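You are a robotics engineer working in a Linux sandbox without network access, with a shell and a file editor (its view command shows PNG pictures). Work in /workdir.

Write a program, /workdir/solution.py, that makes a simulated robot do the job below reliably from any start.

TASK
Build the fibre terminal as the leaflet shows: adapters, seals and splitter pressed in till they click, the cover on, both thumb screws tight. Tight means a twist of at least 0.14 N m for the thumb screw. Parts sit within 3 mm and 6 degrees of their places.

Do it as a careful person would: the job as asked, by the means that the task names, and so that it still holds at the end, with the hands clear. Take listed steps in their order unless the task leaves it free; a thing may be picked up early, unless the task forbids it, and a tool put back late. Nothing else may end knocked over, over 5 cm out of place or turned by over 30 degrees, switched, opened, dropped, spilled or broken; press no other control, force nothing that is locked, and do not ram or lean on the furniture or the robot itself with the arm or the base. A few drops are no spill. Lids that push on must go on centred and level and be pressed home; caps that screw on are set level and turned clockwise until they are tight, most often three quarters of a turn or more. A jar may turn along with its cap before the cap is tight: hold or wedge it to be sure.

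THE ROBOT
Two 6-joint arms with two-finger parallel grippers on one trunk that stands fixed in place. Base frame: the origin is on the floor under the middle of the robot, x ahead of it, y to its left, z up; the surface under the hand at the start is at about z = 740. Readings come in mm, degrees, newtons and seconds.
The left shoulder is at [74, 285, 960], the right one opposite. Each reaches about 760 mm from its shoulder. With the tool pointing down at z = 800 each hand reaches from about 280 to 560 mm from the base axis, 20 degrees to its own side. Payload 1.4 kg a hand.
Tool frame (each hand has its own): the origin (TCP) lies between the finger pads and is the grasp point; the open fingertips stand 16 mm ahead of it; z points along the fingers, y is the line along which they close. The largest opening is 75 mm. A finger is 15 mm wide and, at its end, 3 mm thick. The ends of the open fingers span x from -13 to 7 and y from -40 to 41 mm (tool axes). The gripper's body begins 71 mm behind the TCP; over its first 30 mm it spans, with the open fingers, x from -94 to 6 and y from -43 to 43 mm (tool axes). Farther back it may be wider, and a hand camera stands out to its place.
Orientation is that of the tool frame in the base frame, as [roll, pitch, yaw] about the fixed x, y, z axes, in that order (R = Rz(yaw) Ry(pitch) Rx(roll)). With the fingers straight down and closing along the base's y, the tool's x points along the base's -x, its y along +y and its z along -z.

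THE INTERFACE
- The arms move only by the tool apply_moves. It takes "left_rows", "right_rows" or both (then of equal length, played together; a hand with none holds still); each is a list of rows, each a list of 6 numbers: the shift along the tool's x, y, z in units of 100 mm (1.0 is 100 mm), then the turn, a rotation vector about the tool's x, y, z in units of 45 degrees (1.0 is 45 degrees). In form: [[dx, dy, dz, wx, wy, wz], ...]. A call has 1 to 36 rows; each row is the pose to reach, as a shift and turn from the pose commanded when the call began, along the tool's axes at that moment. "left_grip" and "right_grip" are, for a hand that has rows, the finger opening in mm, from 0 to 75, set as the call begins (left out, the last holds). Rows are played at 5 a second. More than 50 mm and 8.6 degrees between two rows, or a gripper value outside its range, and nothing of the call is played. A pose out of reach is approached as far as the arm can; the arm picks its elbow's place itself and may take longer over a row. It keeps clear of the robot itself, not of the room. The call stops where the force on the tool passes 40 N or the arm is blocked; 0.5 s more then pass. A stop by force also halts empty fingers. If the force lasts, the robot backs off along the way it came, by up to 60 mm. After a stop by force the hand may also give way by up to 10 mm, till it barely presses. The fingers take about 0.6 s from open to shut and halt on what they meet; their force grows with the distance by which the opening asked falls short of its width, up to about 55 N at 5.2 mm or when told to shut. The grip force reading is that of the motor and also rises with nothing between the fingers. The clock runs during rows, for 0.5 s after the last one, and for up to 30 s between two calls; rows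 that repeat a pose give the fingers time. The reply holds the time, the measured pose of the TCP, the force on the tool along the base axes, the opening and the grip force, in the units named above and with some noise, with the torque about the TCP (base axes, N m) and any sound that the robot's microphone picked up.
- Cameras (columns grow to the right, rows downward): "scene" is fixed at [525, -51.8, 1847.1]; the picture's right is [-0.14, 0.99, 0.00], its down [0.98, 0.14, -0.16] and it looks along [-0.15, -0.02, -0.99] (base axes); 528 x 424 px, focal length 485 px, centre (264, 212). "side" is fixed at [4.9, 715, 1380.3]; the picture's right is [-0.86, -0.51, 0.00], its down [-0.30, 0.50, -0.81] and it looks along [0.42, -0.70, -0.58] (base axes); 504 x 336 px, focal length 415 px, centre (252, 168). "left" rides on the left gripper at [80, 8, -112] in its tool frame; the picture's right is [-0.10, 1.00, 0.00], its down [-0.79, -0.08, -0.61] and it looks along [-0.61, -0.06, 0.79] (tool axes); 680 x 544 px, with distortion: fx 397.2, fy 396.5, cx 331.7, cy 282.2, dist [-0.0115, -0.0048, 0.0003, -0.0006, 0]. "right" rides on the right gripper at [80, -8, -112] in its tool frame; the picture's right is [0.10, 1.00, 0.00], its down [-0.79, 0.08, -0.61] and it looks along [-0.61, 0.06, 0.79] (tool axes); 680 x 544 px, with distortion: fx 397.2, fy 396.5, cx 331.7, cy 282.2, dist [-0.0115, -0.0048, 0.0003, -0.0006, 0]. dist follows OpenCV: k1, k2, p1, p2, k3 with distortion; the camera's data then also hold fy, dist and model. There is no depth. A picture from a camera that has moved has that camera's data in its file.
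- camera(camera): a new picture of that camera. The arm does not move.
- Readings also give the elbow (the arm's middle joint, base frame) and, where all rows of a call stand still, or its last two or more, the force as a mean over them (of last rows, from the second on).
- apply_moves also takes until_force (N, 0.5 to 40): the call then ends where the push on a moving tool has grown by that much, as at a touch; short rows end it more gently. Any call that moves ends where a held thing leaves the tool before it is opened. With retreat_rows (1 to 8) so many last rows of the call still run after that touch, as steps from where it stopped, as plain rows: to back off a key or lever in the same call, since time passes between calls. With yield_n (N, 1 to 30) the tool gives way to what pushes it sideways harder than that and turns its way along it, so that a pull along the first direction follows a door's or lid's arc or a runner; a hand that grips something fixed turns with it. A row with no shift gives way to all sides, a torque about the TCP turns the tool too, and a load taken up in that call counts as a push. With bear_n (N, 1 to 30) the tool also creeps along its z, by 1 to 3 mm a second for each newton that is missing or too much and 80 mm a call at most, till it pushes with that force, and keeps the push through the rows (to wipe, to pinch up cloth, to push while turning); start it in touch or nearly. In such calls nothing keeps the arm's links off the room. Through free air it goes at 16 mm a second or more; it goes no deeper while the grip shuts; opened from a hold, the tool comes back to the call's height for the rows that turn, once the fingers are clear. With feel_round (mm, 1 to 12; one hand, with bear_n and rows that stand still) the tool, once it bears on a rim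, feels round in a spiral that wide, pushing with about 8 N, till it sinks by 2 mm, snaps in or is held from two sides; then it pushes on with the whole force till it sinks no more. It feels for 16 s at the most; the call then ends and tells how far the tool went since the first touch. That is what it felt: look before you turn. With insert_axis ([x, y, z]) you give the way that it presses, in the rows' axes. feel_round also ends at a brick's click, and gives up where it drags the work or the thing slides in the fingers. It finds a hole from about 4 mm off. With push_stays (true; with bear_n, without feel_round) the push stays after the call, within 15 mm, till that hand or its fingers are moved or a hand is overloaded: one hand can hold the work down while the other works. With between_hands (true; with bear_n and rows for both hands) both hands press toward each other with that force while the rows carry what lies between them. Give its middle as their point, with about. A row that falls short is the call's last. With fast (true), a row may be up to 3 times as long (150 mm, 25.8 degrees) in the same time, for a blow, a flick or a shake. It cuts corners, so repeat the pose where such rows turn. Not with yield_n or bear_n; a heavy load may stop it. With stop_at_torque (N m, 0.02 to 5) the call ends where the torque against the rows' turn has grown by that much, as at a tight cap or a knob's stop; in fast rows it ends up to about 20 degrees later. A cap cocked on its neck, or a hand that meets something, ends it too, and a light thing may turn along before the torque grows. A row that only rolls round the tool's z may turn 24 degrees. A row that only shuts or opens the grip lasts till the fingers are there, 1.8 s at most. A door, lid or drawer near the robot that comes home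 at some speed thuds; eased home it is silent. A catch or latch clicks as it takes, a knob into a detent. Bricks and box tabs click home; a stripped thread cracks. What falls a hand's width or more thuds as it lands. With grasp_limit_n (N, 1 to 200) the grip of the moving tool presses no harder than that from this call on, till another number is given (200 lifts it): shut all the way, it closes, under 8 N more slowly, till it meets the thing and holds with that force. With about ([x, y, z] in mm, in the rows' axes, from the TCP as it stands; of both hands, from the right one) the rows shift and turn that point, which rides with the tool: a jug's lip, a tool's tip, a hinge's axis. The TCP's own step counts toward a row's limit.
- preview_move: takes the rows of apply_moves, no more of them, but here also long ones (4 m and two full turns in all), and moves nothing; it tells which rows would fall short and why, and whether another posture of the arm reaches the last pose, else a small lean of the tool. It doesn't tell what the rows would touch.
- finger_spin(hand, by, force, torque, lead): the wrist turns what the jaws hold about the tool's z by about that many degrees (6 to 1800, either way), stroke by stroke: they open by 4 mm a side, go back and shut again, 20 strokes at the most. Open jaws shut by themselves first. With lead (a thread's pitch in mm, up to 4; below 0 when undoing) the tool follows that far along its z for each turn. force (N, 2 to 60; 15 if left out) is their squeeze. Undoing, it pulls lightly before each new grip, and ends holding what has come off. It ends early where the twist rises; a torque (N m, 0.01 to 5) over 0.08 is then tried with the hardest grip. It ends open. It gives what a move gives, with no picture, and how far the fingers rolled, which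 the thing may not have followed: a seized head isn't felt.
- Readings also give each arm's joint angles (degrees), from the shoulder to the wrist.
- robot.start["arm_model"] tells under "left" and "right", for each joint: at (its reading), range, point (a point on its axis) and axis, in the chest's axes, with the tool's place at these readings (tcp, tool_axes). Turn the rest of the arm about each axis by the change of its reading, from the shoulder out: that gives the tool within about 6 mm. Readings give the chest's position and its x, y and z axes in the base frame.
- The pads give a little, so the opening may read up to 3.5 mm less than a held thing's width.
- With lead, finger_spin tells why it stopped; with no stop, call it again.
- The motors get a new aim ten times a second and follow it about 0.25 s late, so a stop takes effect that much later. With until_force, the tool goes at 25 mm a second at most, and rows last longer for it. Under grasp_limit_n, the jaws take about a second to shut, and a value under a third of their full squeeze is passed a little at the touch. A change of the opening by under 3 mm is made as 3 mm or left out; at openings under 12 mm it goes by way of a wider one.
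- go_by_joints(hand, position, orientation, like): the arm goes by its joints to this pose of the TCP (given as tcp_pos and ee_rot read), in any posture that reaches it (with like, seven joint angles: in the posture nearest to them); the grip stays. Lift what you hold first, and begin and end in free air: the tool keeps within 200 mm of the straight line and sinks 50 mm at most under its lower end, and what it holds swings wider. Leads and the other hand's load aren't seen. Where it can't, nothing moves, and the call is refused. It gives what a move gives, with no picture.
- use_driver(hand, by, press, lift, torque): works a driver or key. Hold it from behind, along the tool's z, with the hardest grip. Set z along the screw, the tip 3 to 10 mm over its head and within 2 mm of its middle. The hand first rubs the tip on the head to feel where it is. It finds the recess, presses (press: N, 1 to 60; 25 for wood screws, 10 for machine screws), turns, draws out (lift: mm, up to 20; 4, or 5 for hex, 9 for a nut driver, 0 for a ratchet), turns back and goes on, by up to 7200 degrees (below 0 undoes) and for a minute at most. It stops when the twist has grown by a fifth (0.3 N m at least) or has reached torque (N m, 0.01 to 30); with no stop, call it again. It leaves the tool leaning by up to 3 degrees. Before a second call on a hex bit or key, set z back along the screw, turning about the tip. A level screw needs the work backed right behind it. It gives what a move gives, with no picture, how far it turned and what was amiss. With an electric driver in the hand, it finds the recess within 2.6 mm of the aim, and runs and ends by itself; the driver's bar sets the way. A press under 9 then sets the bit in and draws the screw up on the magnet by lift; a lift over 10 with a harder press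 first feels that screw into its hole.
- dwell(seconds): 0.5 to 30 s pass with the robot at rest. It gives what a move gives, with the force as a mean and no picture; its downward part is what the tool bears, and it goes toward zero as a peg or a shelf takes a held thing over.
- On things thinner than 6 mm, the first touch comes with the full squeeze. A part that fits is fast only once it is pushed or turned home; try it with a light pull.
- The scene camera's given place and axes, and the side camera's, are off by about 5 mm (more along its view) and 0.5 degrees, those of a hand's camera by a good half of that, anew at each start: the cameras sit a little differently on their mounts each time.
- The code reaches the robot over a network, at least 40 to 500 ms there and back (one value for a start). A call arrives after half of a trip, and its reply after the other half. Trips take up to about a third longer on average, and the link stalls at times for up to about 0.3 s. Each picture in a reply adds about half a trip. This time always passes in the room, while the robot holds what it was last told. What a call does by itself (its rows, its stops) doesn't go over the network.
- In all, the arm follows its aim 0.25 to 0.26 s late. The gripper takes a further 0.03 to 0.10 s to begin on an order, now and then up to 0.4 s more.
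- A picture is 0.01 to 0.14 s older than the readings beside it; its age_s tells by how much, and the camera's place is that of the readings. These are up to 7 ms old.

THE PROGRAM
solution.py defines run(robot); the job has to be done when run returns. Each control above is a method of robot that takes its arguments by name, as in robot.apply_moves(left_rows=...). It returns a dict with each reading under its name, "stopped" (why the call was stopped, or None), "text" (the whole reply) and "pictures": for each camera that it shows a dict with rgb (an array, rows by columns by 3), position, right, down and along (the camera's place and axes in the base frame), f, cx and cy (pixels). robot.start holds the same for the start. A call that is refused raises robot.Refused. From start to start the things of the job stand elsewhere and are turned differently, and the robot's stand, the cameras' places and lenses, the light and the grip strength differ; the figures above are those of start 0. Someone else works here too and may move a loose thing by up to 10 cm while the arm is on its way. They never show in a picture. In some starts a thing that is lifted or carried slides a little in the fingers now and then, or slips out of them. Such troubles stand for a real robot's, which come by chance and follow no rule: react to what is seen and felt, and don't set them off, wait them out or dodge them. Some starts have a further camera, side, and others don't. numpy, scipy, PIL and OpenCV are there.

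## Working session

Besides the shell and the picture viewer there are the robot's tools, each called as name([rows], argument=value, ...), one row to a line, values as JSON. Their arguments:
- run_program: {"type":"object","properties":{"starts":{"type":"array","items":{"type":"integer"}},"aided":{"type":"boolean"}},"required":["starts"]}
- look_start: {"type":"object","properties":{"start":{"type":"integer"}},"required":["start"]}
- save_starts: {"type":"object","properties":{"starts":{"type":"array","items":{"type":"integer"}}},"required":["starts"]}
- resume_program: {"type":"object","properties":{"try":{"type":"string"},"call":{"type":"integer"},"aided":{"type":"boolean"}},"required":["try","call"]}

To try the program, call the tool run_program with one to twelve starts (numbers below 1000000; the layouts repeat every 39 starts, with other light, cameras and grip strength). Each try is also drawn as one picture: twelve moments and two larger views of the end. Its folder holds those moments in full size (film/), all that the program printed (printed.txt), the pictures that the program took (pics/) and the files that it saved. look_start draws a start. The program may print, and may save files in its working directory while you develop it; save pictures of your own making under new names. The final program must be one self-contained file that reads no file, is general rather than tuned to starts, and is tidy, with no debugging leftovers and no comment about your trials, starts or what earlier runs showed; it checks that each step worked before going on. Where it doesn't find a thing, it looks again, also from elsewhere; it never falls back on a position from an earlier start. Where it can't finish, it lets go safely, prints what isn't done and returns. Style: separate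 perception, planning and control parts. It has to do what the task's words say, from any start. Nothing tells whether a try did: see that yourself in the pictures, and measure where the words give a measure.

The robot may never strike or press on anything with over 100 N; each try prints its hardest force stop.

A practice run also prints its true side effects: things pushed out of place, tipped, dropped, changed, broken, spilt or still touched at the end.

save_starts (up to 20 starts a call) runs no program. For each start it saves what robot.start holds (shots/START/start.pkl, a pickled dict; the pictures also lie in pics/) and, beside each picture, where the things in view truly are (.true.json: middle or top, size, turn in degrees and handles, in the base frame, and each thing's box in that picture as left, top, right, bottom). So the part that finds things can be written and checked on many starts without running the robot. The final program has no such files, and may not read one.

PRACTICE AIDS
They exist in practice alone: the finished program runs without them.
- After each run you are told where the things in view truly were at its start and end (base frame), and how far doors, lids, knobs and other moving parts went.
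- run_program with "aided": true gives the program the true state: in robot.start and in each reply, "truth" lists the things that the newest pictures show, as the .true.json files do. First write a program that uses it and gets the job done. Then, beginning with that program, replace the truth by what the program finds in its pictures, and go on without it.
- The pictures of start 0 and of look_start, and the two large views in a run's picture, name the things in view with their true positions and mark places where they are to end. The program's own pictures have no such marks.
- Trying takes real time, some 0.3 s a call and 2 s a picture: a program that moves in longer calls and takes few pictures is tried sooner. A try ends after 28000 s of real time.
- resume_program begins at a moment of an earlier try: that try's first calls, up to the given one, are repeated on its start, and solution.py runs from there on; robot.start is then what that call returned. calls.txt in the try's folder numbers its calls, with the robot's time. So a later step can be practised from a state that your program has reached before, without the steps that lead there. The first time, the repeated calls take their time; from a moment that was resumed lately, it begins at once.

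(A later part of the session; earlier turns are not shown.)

```bash
cd /workdir && cat src/o_job.py && cat src/i_chart.py
```

```text
# =============================================================================
# The job
# =============================================================================


class GiveUp(Exception):
    """A step has failed too often."""


class Job:
    """Decides what is to be done next, and picks up the pieces when it goes wrong."""

    def __init__(self, robot):
        self.robot, self.world = robot, World(Calibration())
        self.hands = {name: Hand(robot, name, self.world) for name in SIDES}
        self.tight = []

    def use(self, name):
        """This hand, with the other one out of its way."""
        for hand in self.hands.values():
            if hand.name != name:
                hand.park()
        return self.hands[name]

    def persist(self, step, failures=8, rounds=40):
        """Repeat a step till it tells that nothing of it is left to do."""
        for _ in range(rounds):
            checkpoint(self)  # DEV
            try:
                if self.world.case_lost:
                    self.survey()
                if step():
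                    return
            except (Trouble, self.robot.Refused) as trouble:
                trace("TROUBLE", str(trouble))  # DEV
                self.recover()
                failures -= 1
                if not failures:
                    raise GiveUp(trouble) from None
        raise GiveUp("a step did not come to an end")

    def recover(self):
        """Get both hands clear and empty, and their commands known again."""
        for hand in self.hands.values():
            for _ in range(0 if hand.parked else 3):
                try:
                    self._free(hand)
                    break
                except (Trouble, self.robot.Refused) as trouble:
                    trace("TROUBLE in recovery", str(trouble))  # DEV
                    print(f"The {hand.name} hand is not free yet: {trouble}.")

    def _free(self, hand):
        arm, load = hand.arm, hand.load
        if load and arm.width < max(load.grasp.width - 6, 1.2):
            self.world.case_lost |= load.kind is CASE
            self.world.last_lost, hand.load, load = arm.pose[:2, 3], None, None
        if not load:
            arm.grip(min(arm.width + FINGER_ROOM, 75))
        hand.rise(np.clip(TABLE + 110 - arm.pose[2, 3], 0, 70))
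        arm.jump(arm.read)
        self.world.calibration.loosen((3, 3, 2))
        if load:
            middle = carry(arm.pose, load.points.mean(0))
            thing = self.world.case if load.kind is CASE else Thing(load.kind, load.grasp.start, shift(*middle))
            way = Planner(self.world, thing).place_to_leave(hand.name, load.grasp)
            if way is None:
                raise Trouble(f"there is no room to set the {load.kind.name} down")
            hand.put(*way)

    def get_bearings(self):
        """Find the case and the table from above, then learn each arm's errors from looks at the case."""
        for hand in self.hands.values():
            hand.arm.jump(hand.home)
            hand.parked = True
        views = [View(reply["pictures"]["scene"]) for reply in (self.robot.camera(camera="scene"), self.robot.start)]
        self.world.overlook(views)
        self.world.chart_table(views)
        for name in SIDES:
            self.persist(lambda: self._calibrate(self.use(name)))
        self.world.chart_table(views)

    def _calibrate(self, hand):
        hand.viewpoints.unused[:] = True
        seen = 0
        for pose in hand.viewpoints.of_case(self.world, 7):
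            hand.fly(pose, 75)
            seen += hand.look()[1]
        if seen < 4:
            self.world.case_lost = True
            raise Trouble("the case is not where it was")
        return True

    def look_at(self, interest):
        """Look from where most of what is of interest among the viewpoints' points shows. Returns those that did."""
        offers = {name: hand.viewpoints.best(self.world, interest) for name, hand in self.hands.items()}
        name = max(offers, key=lambda name: offers[name][0] * (1 if self.hands[name].parked else 3))
        hand, (_, index, shown) = self.use(name), offers[name]
        hand.viewpoints.unused[index] = False
        hand.fly(hand.viewpoints.poses[index], 75)
        self.world.take_in(hand.look()[0])
        return shown

    def inspect(self, points):
        """Look over the table under and round these points."""
        unseen = grown(footprint(points), 25)[cells(Viewpoints.POINTS)]
        enough = 0.1 * unseen.sum()
        for _ in range(3):
            if unseen.sum() > enough:
                unseen &= ~self.look_at(unseen.astype(float))

    def survey(self, kinds=()):
        """Look round, first where something was last lost, till the case and all things of these kinds are found."""
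        world, points = self.world, Viewpoints.POINTS
        interest = (Terrain(world).height[cells(points)] < TABLE + 70).astype(float)
        if world.last_lost is not None:
            interest *= 1 + 30 * np.exp(-np.sum((points[:, :2] - world.last_lost) ** 2, 1) / 2 / 80 ** 2)
        for hand in self.hands.values():
            hand.viewpoints.unused[:] = True
        for _ in range(30):
            if not world.case_lost and all(world.missing(kind) <= 0 for kind in kinds):
                return True
            unknown = grown(world.specks & ~grown(Terrain(world).taken, 30), 14)[cells(points)]
            interest[self.look_at(interest * (1 + 30 * unknown))] *= 0.1
        return False

    def carry_out(self, hop, seats=None):
        """Make one hop. Tells whether the thing was moved. Where a large thing is to go can't be seen past it."""
        trace("HOP", hop.thing.kind.name, hop.hand, cost=hop.cost, at=hop.thing.middle, rolls=(hop.grasp.start.roll, hop.grasp.end.roll), tilt=-np.degrees(np.arcsin(hop.grasp.take[2, 0])), askew=hop.grasp.askew, goal=hop.goal, to=hop.spot[:2, 3])  # DEV
        kind, seat = hop.thing.kind, seats[hop.goal] if seats and hop.goal is not None else None
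        place = inverse(self.world.case.spot) @ hop.spot
        if kind.pattern and not seat:
            self.inspect(carry(hop.spot, kind.points))
            if hop.thing not in self.world.things or not has_room(self.world, kind, hop.grasp.end, hop.spot):
                trace("not as planned")  # DEV
                return False
        hand = self.use(hop.hand)
        self.world.failures[hop.hand, hop.grasp] += 1
        if not hand.pick(hop):
            trace("not as planned")  # DEV
            return False
        if seat:
            (Threading if kind is SCREW else Insertion)(hand, seat, place).run()
            self.world.failures.clear()
        else:
            hand.put(hop.spot, hop.grasp.end, hop.grasp.give)
            self.world.failures[hop.hand, hop.grasp] -= 1
        return True

    def place_case(self):
        """Move the case to where both hands can work in it, after clearing that place."""
        world, spot, in_way = self.world, None, []

        def step():
            nonlocal spot, in_way
            in_way = [thing for thing in in_way if thing in world.loose]
            if spot is None or not (in_way or has_room(world, CASE, CASE.rests[0], spot)):
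                spot, in_way = case_place(world)
            if spot is None:
                return True
            hop = moving_hop(world, spot, in_way)
            if hop is None:
                spot = None
                raise Trouble("there is no way to move the case")
            return self.carry_out(hop) and hop.goal is not None

        with suppress(GiveUp):
            self.persist(step, failures=4)

    def fill(self, seats):
        """Bring one of a step's parts nearer to its seat. Tells whether all of them are home."""
        world, kind = self.world, seats[0].kind
        if world.proud:
            name, pose = pushing_plan(world, world.proud[0])
            self.use(name).push_home(world.proud[0], pose)
            if world.proud:
                raise Trouble(f"the {kind.name} does not go home")
            return False
        seats = world.unfilled(seats)
        if not seats:
            return True
        if not world.of_kind(kind) and not self.survey([kind]):
            raise Trouble(f"a {kind.name} is not to be found")
        hop = plan_hop(world, world.of_kind(kind), seats, world.case.spot)
        if hop is None:
            self.inspect(world.of_kind(kind)[0].points)
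            self.place_case()
            raise Trouble(f"there is no way to bring the {kind.name} to its seat")
        self.carry_out(hop, seats)
        return False

    def tighten(self, seat):
        if seat not in self.tight:
            name, yaws = screwing_plan(self.world, seat)
            trace("SCREW", name, yaws=yaws)  # DEV
            Screwing(self.use(name), seat, yaws).run()
            self.tight.append(seat)
        return True

    def look_round(self):
        self.persist(lambda: self.survey(LOOSE_KINDS) or True)

    def assemble(self):
        for seats in STEPS:
            self.persist(lambda: self.fill(seats))
        for seat in seats_of(SCREW):
            self.persist(lambda: self.tighten(seat), failures=3)

    def withdraw(self):
        self.recover()
        for hand in self.hands.values():
            try:
                hand.park()
            except (Trouble, self.robot.Refused) as trouble:
                print(f"The {hand.name} hand is not back at its side: {trouble}.")

    def left_to_do(self):
        seats = self.world.proud + self.world.unfilled(itertools.chain(*STEPS))
        return ([f"fit a {seat.kind.name}" for seat in seats]
                + ["tighten a screw" for seat in seats_of(SCREW) if seat not in self.tight])


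def run(robot):
    return dev_run(robot)  # DEV
    job = Job(robot)
    try:
        job.get_bearings()
        job.look_round()
        job.place_case()
        job.assemble()
    except GiveUp as reason:
        print(f"Giving up: {reason}.")
    job.withdraw()
    print("Not done: " + ", ".join(job.left_to_do()) if job.left_to_do() else "The terminal is built.")
# =============================================================================
# Perception: finding things by their paint, on a chart of the table
# =============================================================================

CELL, CHART_LOW, CHART_SIZE = 2.0, np.array([160.0, -560.0]), (351, 561)
GRID = CHART_LOW + CELL * np.stack(np.indices(CHART_SIZE), -1)


def cells(points):
    """Row and column indices of the chart's cells under these points."""
    at = np.clip((points[..., :2] - CHART_LOW) / CELL + 0.5, 0, np.subtract(CHART_SIZE, 1)).astype(int)
    return at[..., 0], at[..., 1]


def footprint(points):
    """Mask of the convex outline of these points on the chart."""
    outline = cv2.convexHull(np.round(((points[:, :2] - CHART_LOW) / CELL)[:, ::-1]).astype(np.int32))
    return cv2.fillConvexPoly(np.zeros(CHART_SIZE, np.uint8), outline, 1) > 0


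def disc(radius):
    return cv2.getStructuringElement(cv2.MORPH_ELLIPSE, (2 * round(radius / CELL) + 1,) * 2)


def grown(mask, margin):
    """The mask made wider by a margin in mm, or narrower by a negative one."""
    return (cv2.dilate if margin > 0 else cv2.erode)(mask.astype(np.uint8), disc(abs(margin))) > 0


def largest(mask):
    count, labels, stats, _ = cv2.connectedComponentsWithStats(mask.astype(np.uint8), connectivity=4)
    return labels == 1 + stats[1:, cv2.CC_STAT_AREA].argmax() if count > 1 else mask


class Chart:
    """A picture laid flat on the table and sorted by paint, with the table's own colour as the yardstick."""

    HEIGHT = TABLE + 8

    def __init__(self, view):
        self.eye = view.pose[:3, 3]
        local = carry(inverse(view.pose), np.dstack([GRID, np.full(CHART_SIZE, self.HEIGHT)]))
        pixels, self.distance = view.project(local), np.linalg.norm(local, axis=2)
        self.shown = view.shows(pixels) & (np.minimum(local[..., 2], self.eye[2] - self.HEIGHT) > 0.45 * self.distance)
        red, green, blue = np.log(view.colours(pixels) + 4).transpose(2, 0, 1)
        red, blue = red - green, blue - green
        plain = (self.shown & (np.abs(red + 0.03) < 0.1) & (np.abs(blue - 0.03) < 0.08) & (np.abs(green - 5) < 0.5)
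                 & (np.abs(GRID[..., 0] - 500) < 170) & (np.abs(GRID[..., 1]) < 480))
        if plain.sum() < 300:
            plain, self.shown = ~plain, np.zeros(CHART_SIZE, bool)
        red, blue, light = (channel - np.median(channel[plain]) for channel in (red, blue, green))
        hue, strength = np.degrees(np.arctan2(red, -blue)), np.hypot(red, blue)
        neutral = np.hypot(cv2.blur(red, (3, 3)), cv2.blur(blue, (3, 3))) < 0.045
        levels = np.clip(128 + 200 * light * (self.shown & neutral), 0, 255).astype(np.uint8)
        glare = light - (cv2.medianBlur(levels, 91) - 128.0) / 200

        def vivid(low, high, least):
            return (hue > low) & (hue < high) & (strength > least) & (light > -1.7)

        paints = {"table": neutral & (np.abs(glare) < 0.35), "white": (glare > 0.09) & (strength < 0.13),
                  "black": (light < -0.75) & (strength < 0.3), "cream": vivid(0, 50, 0.1) & (strength < 0.45),
                  "green": vivid(-100, -40, 0.35), "blue": vivid(-170, -115, 0.35),
                  "yellow": vivid(-15, 10, 0.6) & (light > -0.3), "brass": vivid(8, 30, 0.42),
                  "orange": vivid(30, 80, 0.35)}
        paints["pale"] = paints["cream"] | paints["white"]
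        self.paints = {name: paint & self.shown for name, paint in paints.items()}

    def outline(self, thing):
        """The cells that a thing covers in this picture."""
        rays = thing.points - self.eye
        return footprint(self.eye + rays * (self.HEIGHT - self.eye[2]) / np.minimum(rays[:, 2:], -20))

    def blobs(self, kind, taken):
        """Middles of the patches of a small kind's paint that show whole and are about its size."""
        paint = grown(grown(self.paints[kind.paint] & ~taken, 3), -3)
        count, labels, stats, middles = cv2.connectedComponentsWithStats(paint.astype(np.uint8))
        cut = labels[grown(~self.shown, 3)]
        return [CHART_LOW + CELL * middles[k, ::-1] for k in range(1, count)
                if kind.area[0] < stats[k, cv2.CC_STAT_AREA] * CELL ** 2 < kind.area[1] and k not in cut]

    def matches(self, kind, taken, count=3):
        """The spots where the paint looks most like a large kind's pattern."""
        paint, known = self.paints[kind.paint] & ~taken, self.shown & ~taken
        if paint.sum() * CELL ** 2 < 1500:
            return []
        signs = cv2.blur((2 * paint - 1.0) * known, (2, 2))[::2, ::2].astype(np.float32)
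        offsets, yaws, scores = 2 * CELL * (np.stack(np.indices((77, 77)), -1) - 38), np.arange(0, 180, 6), []
        for yaw in yaws:
            local = np.abs(offsets @ turn(2, yaw)[:2, :2])
            kernel, inner = 0, False
            for *size, sign in kind.pattern:
                within = np.all(local <= size, -1)
                band, inner = within & ~np.asarray(inner), within
                kernel = kernel + band / band.sum() * sign / sum(other[2] == sign for other in kind.pattern) / 2
            scores.append(cv2.filter2D(signs, -1, kernel, borderType=cv2.BORDER_CONSTANT))
        best, which = np.max(scores, 0), np.argmax(scores, 0)
        tops = np.argwhere((best >= cv2.dilate(best, np.ones((15, 15), np.uint8))) & (best > 0.3))
        tops = sorted(map(tuple, tops), key=lambda at: -best[at])[:count]
        return [planar(*GRID[::2, ::2][at], TABLE, yaws[which[at]]) for at in tops]


def locate(view, guesses, reach, slant=0.6):
    """The best fit among guessed things, each of which may be `reach` mm off, and the fit itself."""
    found, camera = [], inverse(view.pose)
    for _, group in itertools.groupby(guesses, key=lambda guess: guess.rest):
        group = list(group)
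        thing, poses = group[0], [camera @ guess.pose for guess in group]
        distance = np.linalg.norm(carry(camera, thing.middle))
        cov = spread((reach, reach, 2 * slant, slant, slant, 10 if thing.rest.twins <= 2 else 0.1),
                     inverse(thing.pose) @ raised(thing.spot, thing.rest.height))
        fits = [search(view, thing.kind.shape, poses, cov, reach * view.focal[0] / distance + 2, tries=4)]
        if thing.rest.twins == 1:
            spot = thing.at(view.pose @ fits[0].pose).spot
            reverse = camera @ spot @ turn(2, 180) @ thing.kind.lying(thing.rest)
            fits.append(search(view, thing.kind.shape, [reverse], cov, 4 * view.focal[0] / distance + 2, tries=1))
        found += [(replace(thing.at(view.pose @ fit.pose), doubt=distance / 80, quality=fit.quality), fit)
                  for fit in fits]
    return max(found, key=lambda pair: (pair[1].quality - 0.5) * pair[1].count if pair[1].quality > 0.5 else pair[1].quality - 1)


def any_way(kind, spot):
    """A small thing on a spot in each way that it can lie."""
    return [Thing(kind, rest, spot @ turn(2, yaw)) for rest in kind.rests if rest.stable
            for yaw in range(0, 360 // rest.twins, 15)]


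def spot_large(view, chart, kind, taken=False, slant=0.6, level=0.0):
    """The best fit of a large thing anywhere in the picture, standing this high over the table, or None."""
    rest, found = kind.rests[0], []
    for spot in chart.matches(kind, np.asarray(taken)):
        spot[:3, 3] += (chart.eye - spot[:3, 3]) * level / (chart.eye[2] - TABLE)
        guesses = [Thing(kind, rest, spot @ turn(2, side + yaw))
                   for side in range(0, 360 // rest.twins, 180) for yaw in (-4, 0, 4)]
        found.append(locate(view, guesses, 10 + rest.height, slant))
    return max(found, key=lambda pair: pair[1].quality, default=None)
```

```bash
cd /workdir && cat src/n_hand.py
```

```text
# =============================================================================
# Control: a hand at work
# =============================================================================

FULL_SQUEEZE = 200.0
SQUEEZES = {CAPSULE: 20.0, SPOOL: 20.0, DECK: 28.0}


class Hand:
    """An arm with its camera, and the thing that it carries."""

    def __init__(self, robot, name, world):
        self.robot, self.name, self.world = robot, name, world
        self.arm, self.load, self.parked = Arm(robot, name, world.calibration), None, False
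        self.home = backward(name, pointing_down((300, -450 * SIDES[name], 950)))
        self.mount = find_mount(name, robot.start["pictures"][name], self.arm.width)
        self.viewpoints = Viewpoints(self._view(robot.start))

    def _view(self, reply):
        return HandView(reply["pictures"][self.name], self.world.calibration, self.name, self.arm.joints,
                        self.mount, self.arm.width)

    def look(self, case_doubt=0.0, unchecked=()):
        """Take a picture, and follow the load and the case in it. Returns it, and whether the case showed."""
        view, load, case_seen = self._view(self.robot.camera(camera=self.name)), self.load, False
        keep_view(self, view)  # DEV
        if load:
            load.track(view)
            view.look_past(load)
        if not (load and load.kind is CASE):
            self.world.calibration.loosen(case_doubt * np.array([1, 1, 0.6]))
            case_seen = self.world.see_case(view, unchecked)
        if load:
            view.hide_on_tool(load.points)
        return view, case_seen

    def travel(self, joints, opening=None):
        """Go to a posture by a way that is clear of everything."""
        points, without = [BODY, finger_points(max(self.arm.width, opening or 0))], []
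        if self.load:
            points.append(box_points(self.load.points))
            without = [self.world.case] * (self.load.kind is CASE)
        self.parked = False
        self.arm.follow(route(self.world, self.name, self.arm.joints, joints, np.concatenate(points), without), opening)

    def fly(self, pose, opening=None):
        self.travel(self.arm.joints_for(pose), opening)

    def rise(self, height=HOVER):
        """Go straight up, as far as the arm reaches."""
        poses = np.array([raised(self.arm.pose, step) for step in np.linspace(0, height, 7)])
        within = joint_room(self.world.calibration.postures(self.name, poses)) > 2
        self.arm.line(poses[max(np.cumprod(within).sum() - 1, 0)], 12, free=False)

    def park(self):
        if not self.parked:
            self.travel(self.home, 75)
            self.arm.jump(self.home)
            self.parked = True

    def _measure(self, thing, reach):
        """Look at a thing from close by. Returns the picture."""
        view, case_seen = self.look()
        if thing.kind is CASE and not case_seen:
            self.world.case_lost = True
            raise Trouble("the case is not where it was")
        if thing.kind is not CASE and not self.world.examine(view, thing, reach):
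            self.world.loose.remove(thing)
        return view

    def pick(self, hop):
        """Take a thing and lift it. Tells whether it lay as planned; if not, it is left alone."""
        arm, world, thing, grasp = self.arm, self.world, hop.thing, hop.grasp

        def tool():
            return (world.case if thing.kind is CASE else thing).spot @ hop.take

        def as_planned():
            return thing in world.things and thing.rest == grasp.start and np.all(np.less(gap(planned, tool()), (12, 12)))

        planned = tool()
        self.fly(raised(planned, HOVER), grasp.opening)
        world.take_in(self._measure(thing, 5 + thing.doubt))
        planner = Planner(world, thing)
        if not as_planned() or planner.effort(self.name, planner.spot[None] @ hop.take, grasp.opening, 0.5)[0] == np.inf:
            return False
        arm.settle(raised(tool(), 20), 15)
        self._measure(thing, 2)
        if not as_planned():
            self.rise(HOVER - 20)
            return False
        arm.settle(tool())
        arm.grip(0, grasp_limit_n=SQUEEZES.get(thing.kind, FULL_SQUEEZE))
        trace("gripped", thing.kind.name, width=arm.width, due=grasp.width, off=pose_error(arm.pose, tool()))  # DEV
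        thing.doubt = 6.0
        if not max(grasp.width - 3.5, 1.2) < arm.width < grasp.width + 2:
            raise Trouble(f"the fingers did not close on the {thing.kind.name} as they should")
        self.load = Load(thing.kind, grasp, from_twist(to_twist(inverse(arm.pose) @ tool()) * [1, 0, 1, 0, 1, 0]) @ grasp.held)
        if thing.kind is not CASE:
            world.loose.remove(thing)
        self.rise()
        self.look()
        return True

    def release(self):
        opening, self.load = self.load.grasp.opening, None
        self.arm.grip(opening)
        self.rise()

    def put(self, spot, rest, give):
        """Set the load down on a spot, over which the tool is to have the pose `give`."""
        arm, world, load = self.arm, self.world, self.load

        def tool():
            if load.crooked:
                return raised(spot @ give, max(-carry(give, load.points)[:, 2].min(), 0))
            return spot @ give @ load.grasp.held @ inverse(load.pose)

        self.fly(raised(tool(), HOVER))
        view, _ = self.look()
        if load.kind is not CASE:
            world.take_in(view)
        if not has_room(world, load.kind, rest, spot):
            raise Trouble(f"the place for the {load.kind.name} is taken")
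        arm.line(raised(tool(), 10), 15, free=False)
        arm.line(raised(tool(), -1.5), 5, free=False)
        trace("down", load.kind.name, off=pose_error(arm.pose, tool()))  # DEV
        if pose_error(arm.pose, tool())[2] > 6 or gap(arm.pose, tool())[1] > 3:
            world.unclear |= footprint(carry(arm.pose, load.points))
            raise Trouble(f"something lies where the {load.kind.name} is to go")
        if load.kind is CASE:
            world.calibration.place_landmark(spot)
        else:
            world.loose.append(Thing(load.kind, rest, spot, 6.0))
        self.release()
        world.take_in(self._measure(world.case if load.kind is CASE else world.loose[-1], 8))

    def sight_case(self, poses, opening=None):
        """Find the case anew from the first of these poses that shows it."""
        before = self.world.case.spot
        for pose in poses:
            self.fly(pose, opening)
            if self.look(3)[1]:
                if np.any(np.greater(gap(before, self.world.case.spot), (15, 8))):
                    raise Trouble("the case has been moved")
                return
        self.world.case_lost = True
        raise Trouble("the case is not where it was")

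    def lookouts(self, pose):
        """Poses beside this one that the hand can take with what it holds."""
        poses = np.array([pose @ shift(x, y) for x in (0, -60, 60, 120) for y in (130, -130)])
        points = np.concatenate([BODY, finger_points(75), *([box_points(self.load.points)] if self.load else [])])
        return poses[(strain(self.world.calibration, self.name, poses, 0) < np.inf)
                     & (Terrain(self.world).clearance(poses, points, 12) > 10)]

    def bear_on(self, pose, point, forces, enough):
        """Push a point of the tool down ever harder, till it is enough; then ease off."""
        for force in forces:
            try:
                self.arm.press([pose], point, force)
            except Trouble:
                break
            trace("press", force=force, off=pose_error(self.arm.pose, pose)[:3], read=self.arm.reply[self.name + "_force"], heard=self.arm.reply.get("heard"))  # DEV
            if enough(force):
                break
        self.arm.press([pose], point, 0)

    def confirm(self, seat, clicked, pushed=False):
        """Check by eye that a part which was let go sits in its seat. One that doesn't counts as loose again."""
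        world = self.world
        for pose in (None, *self.lookouts(self.arm.pose)[:2]):
            if pose is not None:
                self.fly(pose)
            view, case_seen = self.look(3, unchecked=(seat,))
            found = world.in_seat(view, seat, 0.5 if case_seen and seat.clicks else 3)
            if found or clicked:
                break
        else:
            world.last_lost = world.seated(seat).middle[:2]
            raise Trouble(f"the {seat.kind.name} does not show in its seat")
        if seat.clicks and not clicked and not pushed:
            world.proud.append(seat)
        elif not clicked and found[1] > (1.8 if seat.clicks else 0.55 * seat.mouth):
            world.loose.append(found[0])
            raise Trouble(f"the {seat.kind.name} does not go home")
        world.filled.append(seat)
        world.calibration.loosen((1, 1, 0.5))

    def push_home(self, seat, pose):
        """Press on a part that stands in its seat with the shut fingertips, whose pose is given in the case's frame."""
        arm, world, clicks = self.arm, self.world, self.arm.clicks
        self.sight_case([raised(world.case.spot @ pose, HOVER)], opening=0)
        arm.settle(raised(world.case.spot @ pose, seat.mouth + 4))
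        arm.line(world.case.spot @ pose, 4, free=False)
        self.bear_on(world.case.spot @ pose, (0, 0, FINGERTIP), np.arange(4, max(seat.push, 20) + 1, 4),
                     lambda _: arm.clicks > clicks)
        self.rise()
        arm.grip(50)
        world.filled.remove(seat)
        world.proud.remove(seat)
        self.confirm(seat, arm.clicks > clicks, pushed=True)


# Where a mouth is tried, in units of its play.
TAPS = np.array([(0, 0), (0, 1.1), (0, -1.1), (1, 0.55), (-1, -0.55), (1, -0.55), (-1, 0.55), (0, 2.2), (0, -2.2),
                 (2, 0), (-2, 0), (1.2, 1.7), (-1.2, -1.7), (1.2, -1.7), (-1.2, 1.7)])
FLEX = 0.2  # mm by which a tool that bears on something reads lower for each newton


class Insertion:
    """Puts a hand's load into its seat, at a pose in the case's frame: taps till the part sinks in, then presses."""

    def __init__(self, hand, seat, place):
        self.hand, self.arm, self.world, self.load = hand, hand.arm, hand.world, hand.load
        self.seat, self.place, self.clicks = seat, place, hand.arm.clicks
        self.sink = 5.0 if seat.toe else min(seat.mouth, 8.0)

    def _tool(self, offset, lead=1.0):
        if self.load.crooked:
            raise Trouble(f"the {self.seat.kind.name} has turned between the fingers")
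        return entry_pose(self.seat, self.world.case.spot @ self.place, self.load.pose, offset, lead)

    @property
    def _mouth(self):
        return self.world.case.spot @ self.place @ shift(-self.seat.toe, 0, self.seat.mouth)

    @property
    def _toe(self):
        return carry(self.load.pose, (-self.seat.toe, 0, 0))

    @property
    def _offset(self):
        return carry(inverse(self._mouth) @ self.arm.pose, self._toe)

    @property
    def _clicked(self):
        return self.arm.clicks > self.clicks

    def _approach(self, x, y):
        """Find the case from well above the mouth, and come down over this point of it."""
        self.hand.sight_case([self._tool((x, y, height)) for height in (40, 65)])
        self.hand.fly(self._tool((x, y, 40)))
        self.arm.line(self._tool((x, y, 14)), 12)

    def _dip(self, x, y):
        self.arm.aim(self._toe, self._mouth @ shift(x, y), 0.35 * np.add(self.seat.play, (bool(self.seat.toe), 0)))
        self.arm.dip(self._toe, self._offset[2] + self.sink)

    def _tap(self, x, y, case_doubt):
        """Dip the toe at this point of the mouth. Tells whether it seems to have gone in."""
        self.arm.line(self._tool((x, y, 6)), 8)
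        if not self.hand.look(case_doubt)[1]:
            self.hand.rise(30)
            self._approach(x, y)
            self.arm.line(self._tool((x, y, 6)), 8)
        self._dip(x, y)
        trace("tap", nudge=(x, y), after=self._offset)  # DEV
        if -0.47 * self.sink < self._offset[2] < -0.25 * self.sink:
            self.arm.dip(self._toe, 2.5)
            trace("deeper", after=self._offset)  # DEV
            return self._offset[2] < -0.47 * self.sink - 0.6
        return self._offset[2] < -0.47 * self.sink and abs(self._offset[1] - y) < 2.5

    def _centre(self):
        """Bring a part that went in aside onto the middle of its seat."""
        self.arm.line(self._tool((self._offset[0], 0, 3 - self.seat.mouth)), 4, free=False)
        self.hand.look(1.0)
        self.arm.aim(self._toe, self.world.case.spot @ self.place @ shift(0, -0.15 * self.seat.aside), (0.6, 0.3))
        self.arm.dip(self._toe, self._offset[2] + self.seat.mouth)
        trace("centred", after=self._offset)  # DEV

    def _straighten(self):
        """Slide the toe up to its side of the mouth, and set the part level."""
        (x, y, _), slide = self._offset, self.seat.inset / 2 + 3.8
        for poses in ([self._tool((x - share * slide, y, -self.sink)) for share in (0.33, 0.67, 1)],
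                      [self._tool((x - slide, y, -self.sink), lead) for lead in (0.8, 0.6, 0.4, 0.2, 0)]):
            self.arm.follow([self.arm.joints_for(pose) for pose in poses], free=False)

    def _entered(self, force=1.0):
        left = self._offset[2] + FLEX * force + self.seat.mouth
        return self._clicked or left < min(0.45 * self.seat.mouth, np.inf if self.seat.clicks else 3.5)

    def _press(self, x, y):
        """Go down over this point for as long as the part follows, and push. Tells whether the part is in."""
        seat, height = self.seat, self._offset[2]
        while True:
            aim = max(height - 7, -seat.mouth)
            self.arm.line(self._tool((x, y, aim), 0), 4, free=False)
            before, height = height, self._offset[2]
            if aim == -seat.mouth or height > (before + aim) / 2:
                break
        self.hand.bear_on(self._tool((x, y, aim), 0), self.load.pose[:3, 3], np.arange(4, seat.push + 1, 4),
                          lambda force: self._clicked or (force >= 16 and not self._entered(force)))
        trace("pressed", offset=self._offset + seat.mouth * Z, clicked=self._clicked, entered=self._entered())  # DEV
        return self._entered()

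    def _go_home(self, x, y):
        """Bring in a part that has sunk at this point of the mouth. Tells whether it went."""
        if self.seat.toe:
            self._straighten()
        if self.seat.aside:
            self._centre()
        return self._press(*self._offset[:2])

    def _level(self):
        """Tells whether the part is level and in: not with one end on the mouth's rim, nor turned in the fingers."""
        self.hand.look(1.0)
        heights = carry(self.arm.pose @ self.load.pose, self.seat.kind.points * [1, 1, 0])[:, 2]
        trace("level", spread=np.ptp(heights))  # DEV
        return np.ptp(heights) < 0.7 * self.seat.mouth and self._entered()

    def run(self):
        hand, seat, case_doubt = self.hand, self.seat, 0.5
        taps = (seat.inset, seat.aside) + (TAPS[:, ::-1] if seat.aside else TAPS) * seat.play
        self._approach(*taps[0])
        for x, y in taps:
            sunk = self._tap(x, y, case_doubt)
            if sunk and self._go_home(x, y) and (seat.clicks or self._level()):
                hand.release()
                return hand.confirm(seat, self._clicked)
            case_doubt = 2.0 if sunk else 0.5
            hand.rise(10 - min(self._offset[2], 0))
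        raise Trouble(f"the {seat.kind.name} does not enter its seat")


class Threading(Insertion):
    """A screw goes straight down through the cover. Where it then misses the post's hole, it slides the cover along."""

    def __init__(self, hand, seat, place):
        super().__init__(hand, seat, place)
        self.sink = 6.0

    def _dip(self, x, y):
        self.arm.settle(self._tool((x, y, 2)), tolerance=0.6)
        self.arm.line(self._tool((x, y, -self.sink)), 3, free=False)

    def _go_home(self, x, y):
        for point in (x, y) + np.r_[TAPS[:1], 1.6 * turns(6)[:, :2, 0], 3.2 * turns(9)[:, :2, 0]]:
            self.arm.line(self._tool((*point, -3.8)), 2, free=False)
            if self._press(*point):
                return True
            self.arm.line(self._tool((*point, -3.8)), free=False)
        return False


SCREW_PITCH, SCREW_TRAVEL, SCREW_OPENING, SCREW_PUSH = 0.8, 5.0, 35.0, 10.0
FREE_LAG, TWIST_PER_LAG = 0.9, np.radians(JOINT_STIFFNESS[5])  # degrees at most; N m a degree
SNUG, TIGHT, AIMED_AT = 0.12, 0.20, 0.28  # N m


class Screwing:
    """Turns a thumb screw down stroke by stroke. The twist is felt by how far the wrist lags behind its command."""

    def __init__(self, hand, seat, yaws):
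        self.hand, self.arm, self.world, self.seat, self.yaws = hand, hand.arm, hand.world, seat, yaws
        self.lags = []

    @property
    def turned(self):
        return self.world.turned[self.seat]

    def _tool(self, yaw):
        sunk = min(SCREW_PITCH * self.turned / 360, SCREW_TRAVEL)
        return screwing_pose(raised(self.world.case.spot @ self.seat.place, -sunk), yaw)

    def _turn(self, yaws):
        """Turn through these yaws, bearing down so that the case stays put. Returns the twist at their end."""
        arm, before = self.arm, self.arm.command[5]
        arm.press([self._tool(yaw) for yaw in yaws], (0, 0, 0), SCREW_PUSH)
        self.lags.append((arm.command - arm.read)[5] * np.sign(arm.command[5] - before))
        return (self.lags[-1] - min(np.median(self.lags), FREE_LAG)) * TWIST_PER_LAG

    def _stroke(self, firm):
        """Take hold, turn clockwise and let go. A light hold slips before it can harm the thread."""
        arm, (high, low) = self.arm, self.yaws
        yaws = np.arange(high - 3.5, max(low, high - 70), -3.5) if firm else np.arange(high - 7.5, low, -7.5)
        arm.settle(self._tool(high))
        arm.grip(0, grasp_limit_n=FULL_SQUEEZE if firm else 30)
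        if not 17 < arm.width < 25:
            raise Trouble("the fingers did not close on the screw's head")
        twists = []
        for part in np.array_split(yaws, len(yaws) if firm else len(yaws) // 6):
            twists.append(self._turn(part))
            if twists[-1] > (AIMED_AT if firm else SNUG):
                break
        trace("stroke", firm=firm, turned=self.turned, twists=np.array(twists), lag=np.median(self.lags), width=arm.width)  # DEV
        self.world.turned[self.seat] += high - part[-1]
        arm.press([self._tool(part[-1] + 2)], (0, 0, 0), 0)
        arm.grip(SCREW_OPENING)
        return max(twists), part[-1]

    def _find_cover(self):
        """Look at the cover from the screw's head, or from higher up where too little of it shows from there."""
        for height in (0, 30, 60):
            if height:
                self.arm.line(raised(self._tool(self.yaws[0]), height), 12)
            if self.hand.look(1.5)[1]:
                return
        self.world.case_lost = True
        raise Trouble("the cover is not where it was")

    def run(self):
        hand, high, firm = self.hand, self.yaws[0], False
        hand.sight_case([raised(self._tool(yaw), 40) for yaw in np.linspace(*self.yaws, 3)], opening=SCREW_OPENING)
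        hand.fly(raised(self._tool(high), 25))
        while self.turned < 12 * 360:
            twist, yaw = self._stroke(firm)
            if firm and twist > TIGHT:
                return hand.rise(30)
            firm = twist > SNUG
            self.arm.follow([self.arm.joints_for(self._tool(back)) for back in np.arange(high, yaw, -7.5)[::-1]])
            self._find_cover()
        raise Trouble("the screw does not get tight")
```

```bash
cd /workdir && cat dev/replay.py && cat tmp/s8.py && cat tmp/f.sh && cat src/z_dev.py && cat src/g_sight.py
```

```text
import sys; sys.path.insert(0,'/workdir/dev')
from offline import *
import offline
from PIL import Image
def rundir(run): return (glob.glob('/workdir/runs/%s'%run)+glob.glob('/workdir/runs/%s*'%run))[0]
def picture(run,n):
    f=glob.glob(rundir(run)+'/pics/%03d_*.png'%n)[0];p=json.load(open(f[:-4]+'.json'));p['rgb']=np.array(Image.open(f).convert('RGB'));return p
def views(run): return sorted(int(os.path.basename(f)[:-4]) for f in glob.glob(rundir(run)+'/views/*.pkl'))
def view(run,n):
    d=pickle.load(open(rundir(run)+'/views/%d.pkl'%n,'rb'));c=Calibration();c.state=d['state']
    p=d['picture']
    if 'png' in p: p['rgb']=cv2.imdecode(p['png'],1)
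    else: p['rgb']=np.array(Image.open([f for f in sorted(glob.glob(rundir(run)+'/pics/*t.png')) if '/000_' not in f][views(run).index(n)]).convert('RGB'))
    v=HandView(p,c,d['hand'],d['joints'],d['mount'],d['width']);v.pose=d['pose'];v.tag='v%d'%n;v.d=d
    if d['load']: v.hide_on_tool(carry(d['load'][1],[k for k in (CASE,*LOOSE_KINDS) if k.name==d['load'][0]][0].points))
    return v
def bgr(v): return np.ascontiguousarray(v.rgb.astype(np.uint8)[:,:,::-1])
from viz import overlay
KN={k.name:k for k in (CASE,*LOOSE_KINDS)}
def held_crop(run,n,r=70,S=3,g=0.7,mark=True):
    v=view(run,n);d=v.d;k=KN[d['load'][0]];P=inverse(v.mount)@d['load'][1];c=v.project(carry(P,k.points)).mean(0)
    v=HandView(d['picture'],Calibration(),d['hand'],d['joints'],d['mount'],d['width']);v.pose=d['pose']
    im=overlay(vars(offline),v,[(k.shape,P)] if mark else [],S,(c[0]-r,c[1]-r,c[0]+r,c[1]+r),g);cv2.putText(im,str(n),(3,16),0,0.6,(0,0,255));return im
import sys; sys.path.insert(0,'/workdir/dev')
from replay import *
# s8.py run n n n ... : views with the believed case drawn in
run=sys.argv[1];ims=[]
for n in map(int,sys.argv[2:]):
    v=view(run,n);im=overlay(vars(offline),v,[(CASE.shape,inverse(v.pose)@v.d['case'])],1,None,0.9)[:480];cv2.putText(im,str(n),(3,16),0,0.6,(0,0,255));ims.append(cv2.resize(im,None,fx=0.75,fy=0.75,interpolation=cv2.INTER_AREA))
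while len(ims)%3: ims.append(ims[0]*0)
cv2.imwrite('/workdir/tmp/a.png',np.vstack([np.hstack(ims[k:k+3]) for k in range(0,len(ims),3)]))
f () 
{ 
    awk -v a=$2 -v b=$3 '$1+0>=a && $1+0<=b' runs/$1/log.txt | grep -v -E "^[0-9]+ (--- |saw|examined)" | sed -E 's/ +/ /g; s/\[ /[/g; s/ \]/]/g' | cut -c1-${W:-160}
}
g(){ awk -v a=$2 -v b=$3 '$1+0>=a && $1+0<=b' runs/$1/log.txt | grep -E "$4" | sed -E 's/ +/ /g; s/\[ /[/g; s/ \]/]/g' | cut -c1-${W:-150}; }
# ---- development only -------------------------------------------------------
import os, pickle, time, traceback, glob
np.set_printoptions(linewidth=220, suppress=True, precision=2)
DEV = dict(calls=0, log=None, phase=0, t=0.0, t0=time.time(), truth=None)
RESUME = None
STOP_AFTER = None


def trace(*a, **k):
    if DEV["log"] is None:
        DEV["log"] = open("log.txt", "a")
    def show(v):
        try: return str(np.round(v, 2)) if not isinstance(v, (str, bool, type(None))) else str(v)
        except Exception: return str(v)
    print("%d" % DEV["calls"], *a, *["%s=%s" % (n, show(v)) for n, v in k.items()], file=DEV["log"], flush=True)


class Counting:
    def __init__(self, robot):
        self.robot, self.start, self.Refused = robot, robot.start, robot.Refused

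    def __getattr__(self, name):
        def call(**k):
            DEV["calls"] += 1
            reply = getattr(self.robot, name)(**k)
            DEV["t"] = reply.get("time_s", DEV["t"])
            if name == "camera":
                DEV["truth"], DEV["picture"] = reply.get("truth"), reply["pictures"][k["camera"]]
            if reply.get("heard") or reply.get("stopped"):
                trace("REPLY", heard=reply.get("heard"), stopped=reply.get("stopped"))
            return reply
        return call


def keep_view(hand, view):
    view.tag = "v%d" % DEV["calls"]
    os.makedirs("views", exist_ok=True)
    picture = {k: v for k, v in DEV["picture"].items() if k != "rgb"}
    picture["png"] = cv2.imencode(".png", np.asarray(DEV["picture"]["rgb"], np.uint8))[1]
    pickle.dump(dict(picture=picture, hand=hand.name, joints=view.joints, mount=hand.mount, width=hand.arm.width, pose=view.pose,
                     case=hand.world.case.spot, truth=DEV["truth"], state=hand.world.calibration.state, load=hand.load and (hand.load.kind.name, hand.load.pose)),
                open("views/%d.pkl" % DEV["calls"], "wb"))


def _known():
    known = {name: value for name, value in globals().items() if isinstance(value, (type, Kind)) and getattr(value, "__module__", None) == Kind.__module__}
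    known.update({"seat%d" % k: seat for k, seat in enumerate(itertools.chain(*STEPS))})
    return known


def checkpoint(job):
    ids = {id(value): name for name, value in _known().items()}
    ids[id(job.robot)] = "robot"
    ids.update({id(hand.viewpoints): "viewpoints" for hand in job.hands.values()})
    class P(pickle.Pickler):
        def persistent_id(self, obj): return ids.get(id(obj))
    os.makedirs("ckpt", exist_ok=True)
    with open("ckpt/%d.pkl" % DEV["calls"], "wb") as f:
        P(f).dump((job, DEV["phase"], DEV["calls"]))
    trace("--- checkpoint", t=DEV["t"], real=time.time() - DEV["t0"], cpu=time.process_time(), mb=__import__('resource').getrusage(0).ru_maxrss // 1024)


def restore(path, robot):
    known = {**_known(), "robot": robot, "viewpoints": None}
    class U(pickle.Unpickler):
        def persistent_load(self, name): return known[name]
    job, DEV["phase"], DEV["calls"] = U(open(path, "rb")).load()
    job.world.failures, job.world.turned = Counter(), Counter(job.world.turned)
    for name, hand in job.hands.items():
        picture = dict(rgb=np.zeros((544, 680, 3)), f=397.2, cx=331.7, cy=282.2, position=(0, 0, 0), right=X, down=Y, along=Z)
        hand.viewpoints = Viewpoints(HandView(picture, job.world.calibration, name, hand.arm.joints, hand.mount, 75))
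    return job


def dev_run(robot):
    cv2.setNumThreads(1)
    robot = Counting(robot)
    job = restore(glob.glob("/workdir/runs/%s/ckpt/%d.pkl" % RESUME)[0], robot) if RESUME else Job(robot)
    try:
        for DEV["phase"], phase in list(enumerate((job.get_bearings, job.look_round, job.place_case, job.assemble)))[DEV["phase"]:]:
            trace("=== PHASE", phase.__name__)
            phase()
            if phase.__name__ == STOP_AFTER:
                break
    except GiveUp as reason:
        print(f"Giving up: {reason}.")
    except Exception:
        trace("CRASH", traceback.format_exc())
        print("CRASH", traceback.format_exc()[-300:])
        return
    checkpoint(job)
    job.withdraw()
    print("Not done: " + ", ".join(job.left_to_do()) if job.left_to_do() else "The terminal is built.")
# =============================================================================
# Perception: the cameras on the hands
# =============================================================================

MOUNTS = {"left": from_twist([79.9, 7.9, -112, -28.456, -31.376, 91.767]),
          "right": from_twist([79.9, -7.6, -111.6, -30.569, -27.724, 81.097])}
# Sections of a finger: z, its two ends in x, and its thickness.
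FINGER = ((16, -5.7, 5.5, 2.8), (1.5, -19, 6.3, 4.9), (-12.7, -27.6, 6.5, 7.5), (-58, -55, 7.5, 26), (-71, -60, 7.5, 26))


def find_mount(hand, picture, opening):
    """The camera's true pose in the tool frame, from how it sees the open fingers."""
    view, fingers, given = View(picture), finger_shape(opening), inverse(MOUNTS[hand])
    view.hidden[400:] = 1
    cov = spread([3.5, 3.5, 3.5, 0.4, 0.4, 0.4], MOUNTS[hand])
    starts = [start for depth in (-8, -4, 0, 4, 8) for start in slide(view, fingers, shift(z=depth) @ given, 30, keep=2)]
    starts.sort(key=lambda start: -start[0])
    fits = [refine(view, fingers, frame(given[:3, :3], pose[:3, 3]), given, cov, (8, 6, 4, 3, 2, 1.5, 1.5))
            for _, pose in starts[:3]]
    best = max(fits, key=lambda fit: fit.quality)
    return inverse(best.pose)


class HandView(View):
    """A picture from a hand, with the posture that it was taken in."""

    def __init__(self, picture, calibration, hand, joints, mount, opening):
        super().__init__(picture)
        self.hand, self.joints, self.mount = hand, joints, mount
        self.tag = ""  # DEV
        self.pose = calibration.tool(hand, joints) @ mount
        for side, pair in itertools.product((-1, 1), zip(FINGER, FINGER[1:])):
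            self.hide_on_tool([(x, side * (opening / 2 + out), z) for z, *ends, thickness in pair
                               for x in ends for out in (0, thickness)])
        self.hide_on_tool(corners((-94, -60, -100), (7, 60, -61)))
        self.hidden[470:] = 1

    def hide_on_tool(self, points):
        self.hide(carry(inverse(self.mount), points))

    def look_past(self, load):
        """Mask what a held thing hides, and bring back the contrast of what shows through it."""
        for piece in load.kind.opaque:
            self.hide_on_tool(carry(load.pose, piece))
        behind = np.zeros_like(self.hidden)
        self.hide(carry(inverse(self.mount), load.points), 0, behind)
        veiled = behind > self.hidden
        if veiled.any():
            self.smooth[veiled] = np.maximum(3 * self.smooth[veiled] - 2 * np.median(self.smooth[veiled], 0), 0)


class Load:
    """A thing between the fingers. Its pose is in the tool frame."""

    def __init__(self, kind, grasp, pose):
        self.kind, self.grasp, self.pose, self.measured = kind, grasp, pose, False

    @property
    def points(self):
        return carry(self.pose, self.kind.points)

    @property
    def crooked(self):
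        """Whether it has turned between the fingers by more than the hand should make up for."""
        return gap(self.pose, self.grasp.held)[1] > 16

    def _refit(self, view, doubt):
        """The pose that the picture shows and its quality, given the deviations along the tool's axes."""
        middle = carry(self.pose, (0, 0, self.kind.rests[0].height))
        cov = spread(doubt, inverse(self.pose) @ shift(*middle))
        fit = search(view, self.kind.shape, [inverse(view.mount) @ self.pose], cov, 4 + 4 * doubt[0])
        return view.mount @ fit.pose, fit.quality

    def track(self, view):
        """Measure the pose at the first look. Later it is changed only where another one fits clearly better."""
        if not self.measured:
            self.pose, self.measured = self._refit(view, (1.5, 0.4, 0.5, 0.5, 2, 0.5))[0], True
        known = inverse(view.mount) @ self.pose
        unmoved = refine(view, self.kind.shape, known, known, spread([0.01] * 6), (1.5,)).quality
        seen, quality = self._refit(view, (2.5, 0.5, 2.0, 0.7, 5, 0.7))
        if quality > max(unmoved + 0.15, 0.45):
            self.pose = seen
        trace("held", self.kind.name, view.tag, q=quality, unmoved=unmoved, off=pose_error(self.pose, self.grasp.held), seen=pose_error(seen, self.grasp.held))  # DEV
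```

```bash
cd /workdir && . tmp/f.sh; g 039_start23 0 60 "case|TROUBLE" | head -50; ls runs | tail -30; ls runs/039_start23 | head -20
```

```text
5 case v5 quality=0.9 n=848 doubt=23.19 off=[-0.88 2.25 -4.67 -0.61 -1.37 3.83]
7 case v7 quality=0.88 n=809 doubt=2.85 off=[0.36 2.12 2.5 0.39 0.24 -0.1]
9 case v9 quality=0.9 n=851 doubt=2.39 off=[-1.57 -0.06 -0.82 -0. 0.03 0.03]
11 case v11 quality=0.87 n=716 doubt=1.96 off=[0.16 0.94 0.47 0.04 0.15 0.11]
13 case v13 quality=0.87 n=677 doubt=1.68 off=[0.12 1.22 0.5 -0.07 0.16 0.08]
15 case v15 quality=0.87 n=725 doubt=2.16 off=[-1.56 -0.36 0.9 0.09 0.03 -0.1]
17 case v17 quality=0.87 n=776 doubt=1.94 off=[-0.05 0.82 -1.27 -0.04 -0.04 -0.14]
21 case v21 quality=0.44 n=817 doubt=19.6 off=[-28.95 -27.54 0.56 -6.51 0.4 -1.89]
23 case v23 quality=0.37 n=717 doubt=23.61 off=[-6.05 -26.24 7.32 -3.79 -2.32 -3.95]
25 case v25 quality=0.43 n=828 doubt=21.47 off=[-28.97 -31.54 -4.18 -5.85 0.42 -1.39]
27 case v27 quality=0.38 n=753 doubt=21.86 off=[-24.56 -21.49 7.18 -3.08 -1.17 -3.45]
29 case v29 quality=0.41 n=505 doubt=19.78 off=[-13.38 -6.4 8.38 -1.33 -2.37 -3.4]
31 case v31 quality=0.37 n=706 doubt=23.3 off=[-23.94 -16.84 4.23 -0.26 -1.27 -6.38]
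33 case v33 quality=0.43 n=812 doubt=21.84 off=[-23.33 -32.32 -4.06 -6.22 1. -1.61]
33 TROUBLE the case is not where it was
38 case v38 quality=0.45 n=479 doubt=28.79 off=[-40.86 -4.84 3.63 0.2 -0.59 -4.5]
40 case v40 quality=0.86 n=692 doubt=26.02 off=[2.26 -28.5 12.07 -5.88 2.46 -2.95]
42 case v42 quality=0.9 n=798 doubt=4.7 off=[0.43 -2.43 -5.01 0.42 -1.12 0.18]
44 case v44 quality=0.89 n=823 doubt=1.74 off=[0.03 1.29 -1.17 0.01 -0.04 -0.2]
46 case v46 quality=0.89 n=604 doubt=2.05 off=[-2.3 1.22 0.27 0.28 0.1 -0.06]
48 case v48 quality=0.88 n=735 doubt=1.74 off=[-3.42 -0.89 4.57 -0.18 0.52 -0.08]
50 case v50 quality=0.91 n=839 doubt=1.57 off=[4.11 2.65 -4.3 0.19 -0.44 0.07]
52 case v52 quality=0.87 n=787 doubt=1.56 off=[0.74 -0.39 -0.77 -0.32 -0.04 0.01]
54 case v54 quality=0.88 n=734 doubt=1.67 off=[1.63 -0.67 -1.15 0.25 -0.17 -0.06]
56 case v56 quality=0.91 n=346 doubt=1.99 off=[-0.53 1.53 0.37 0.16 0.06 0.16]
58 case v58 quality=0.79 n=507 doubt=2.43 off=[3.99 1.78 -5.61 0.38 -0.47 0.18]
60 case v60 quality=0.92 n=397 doubt=1.63 off=[1.49 -0.59 -1.27 -0.22 -0.5 0.]
033_start18
033_start25
033_start5
033_start9
034_start18
034_start2
034_start25
034_start3
034_start5
034_start6
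035_start3
036_start3
037_start10
037_start11
037_start2
037_start4
037_start7
037_start8
038_start13
038_start15
038_start16
038_start17
038_start20
038_start21
039_start22
039_start23
039_start24
039_start26
039_start27
039_start28
calls.txt
ckpt
film
film.png
log.txt
pics
printed.txt
solution.py
views
```

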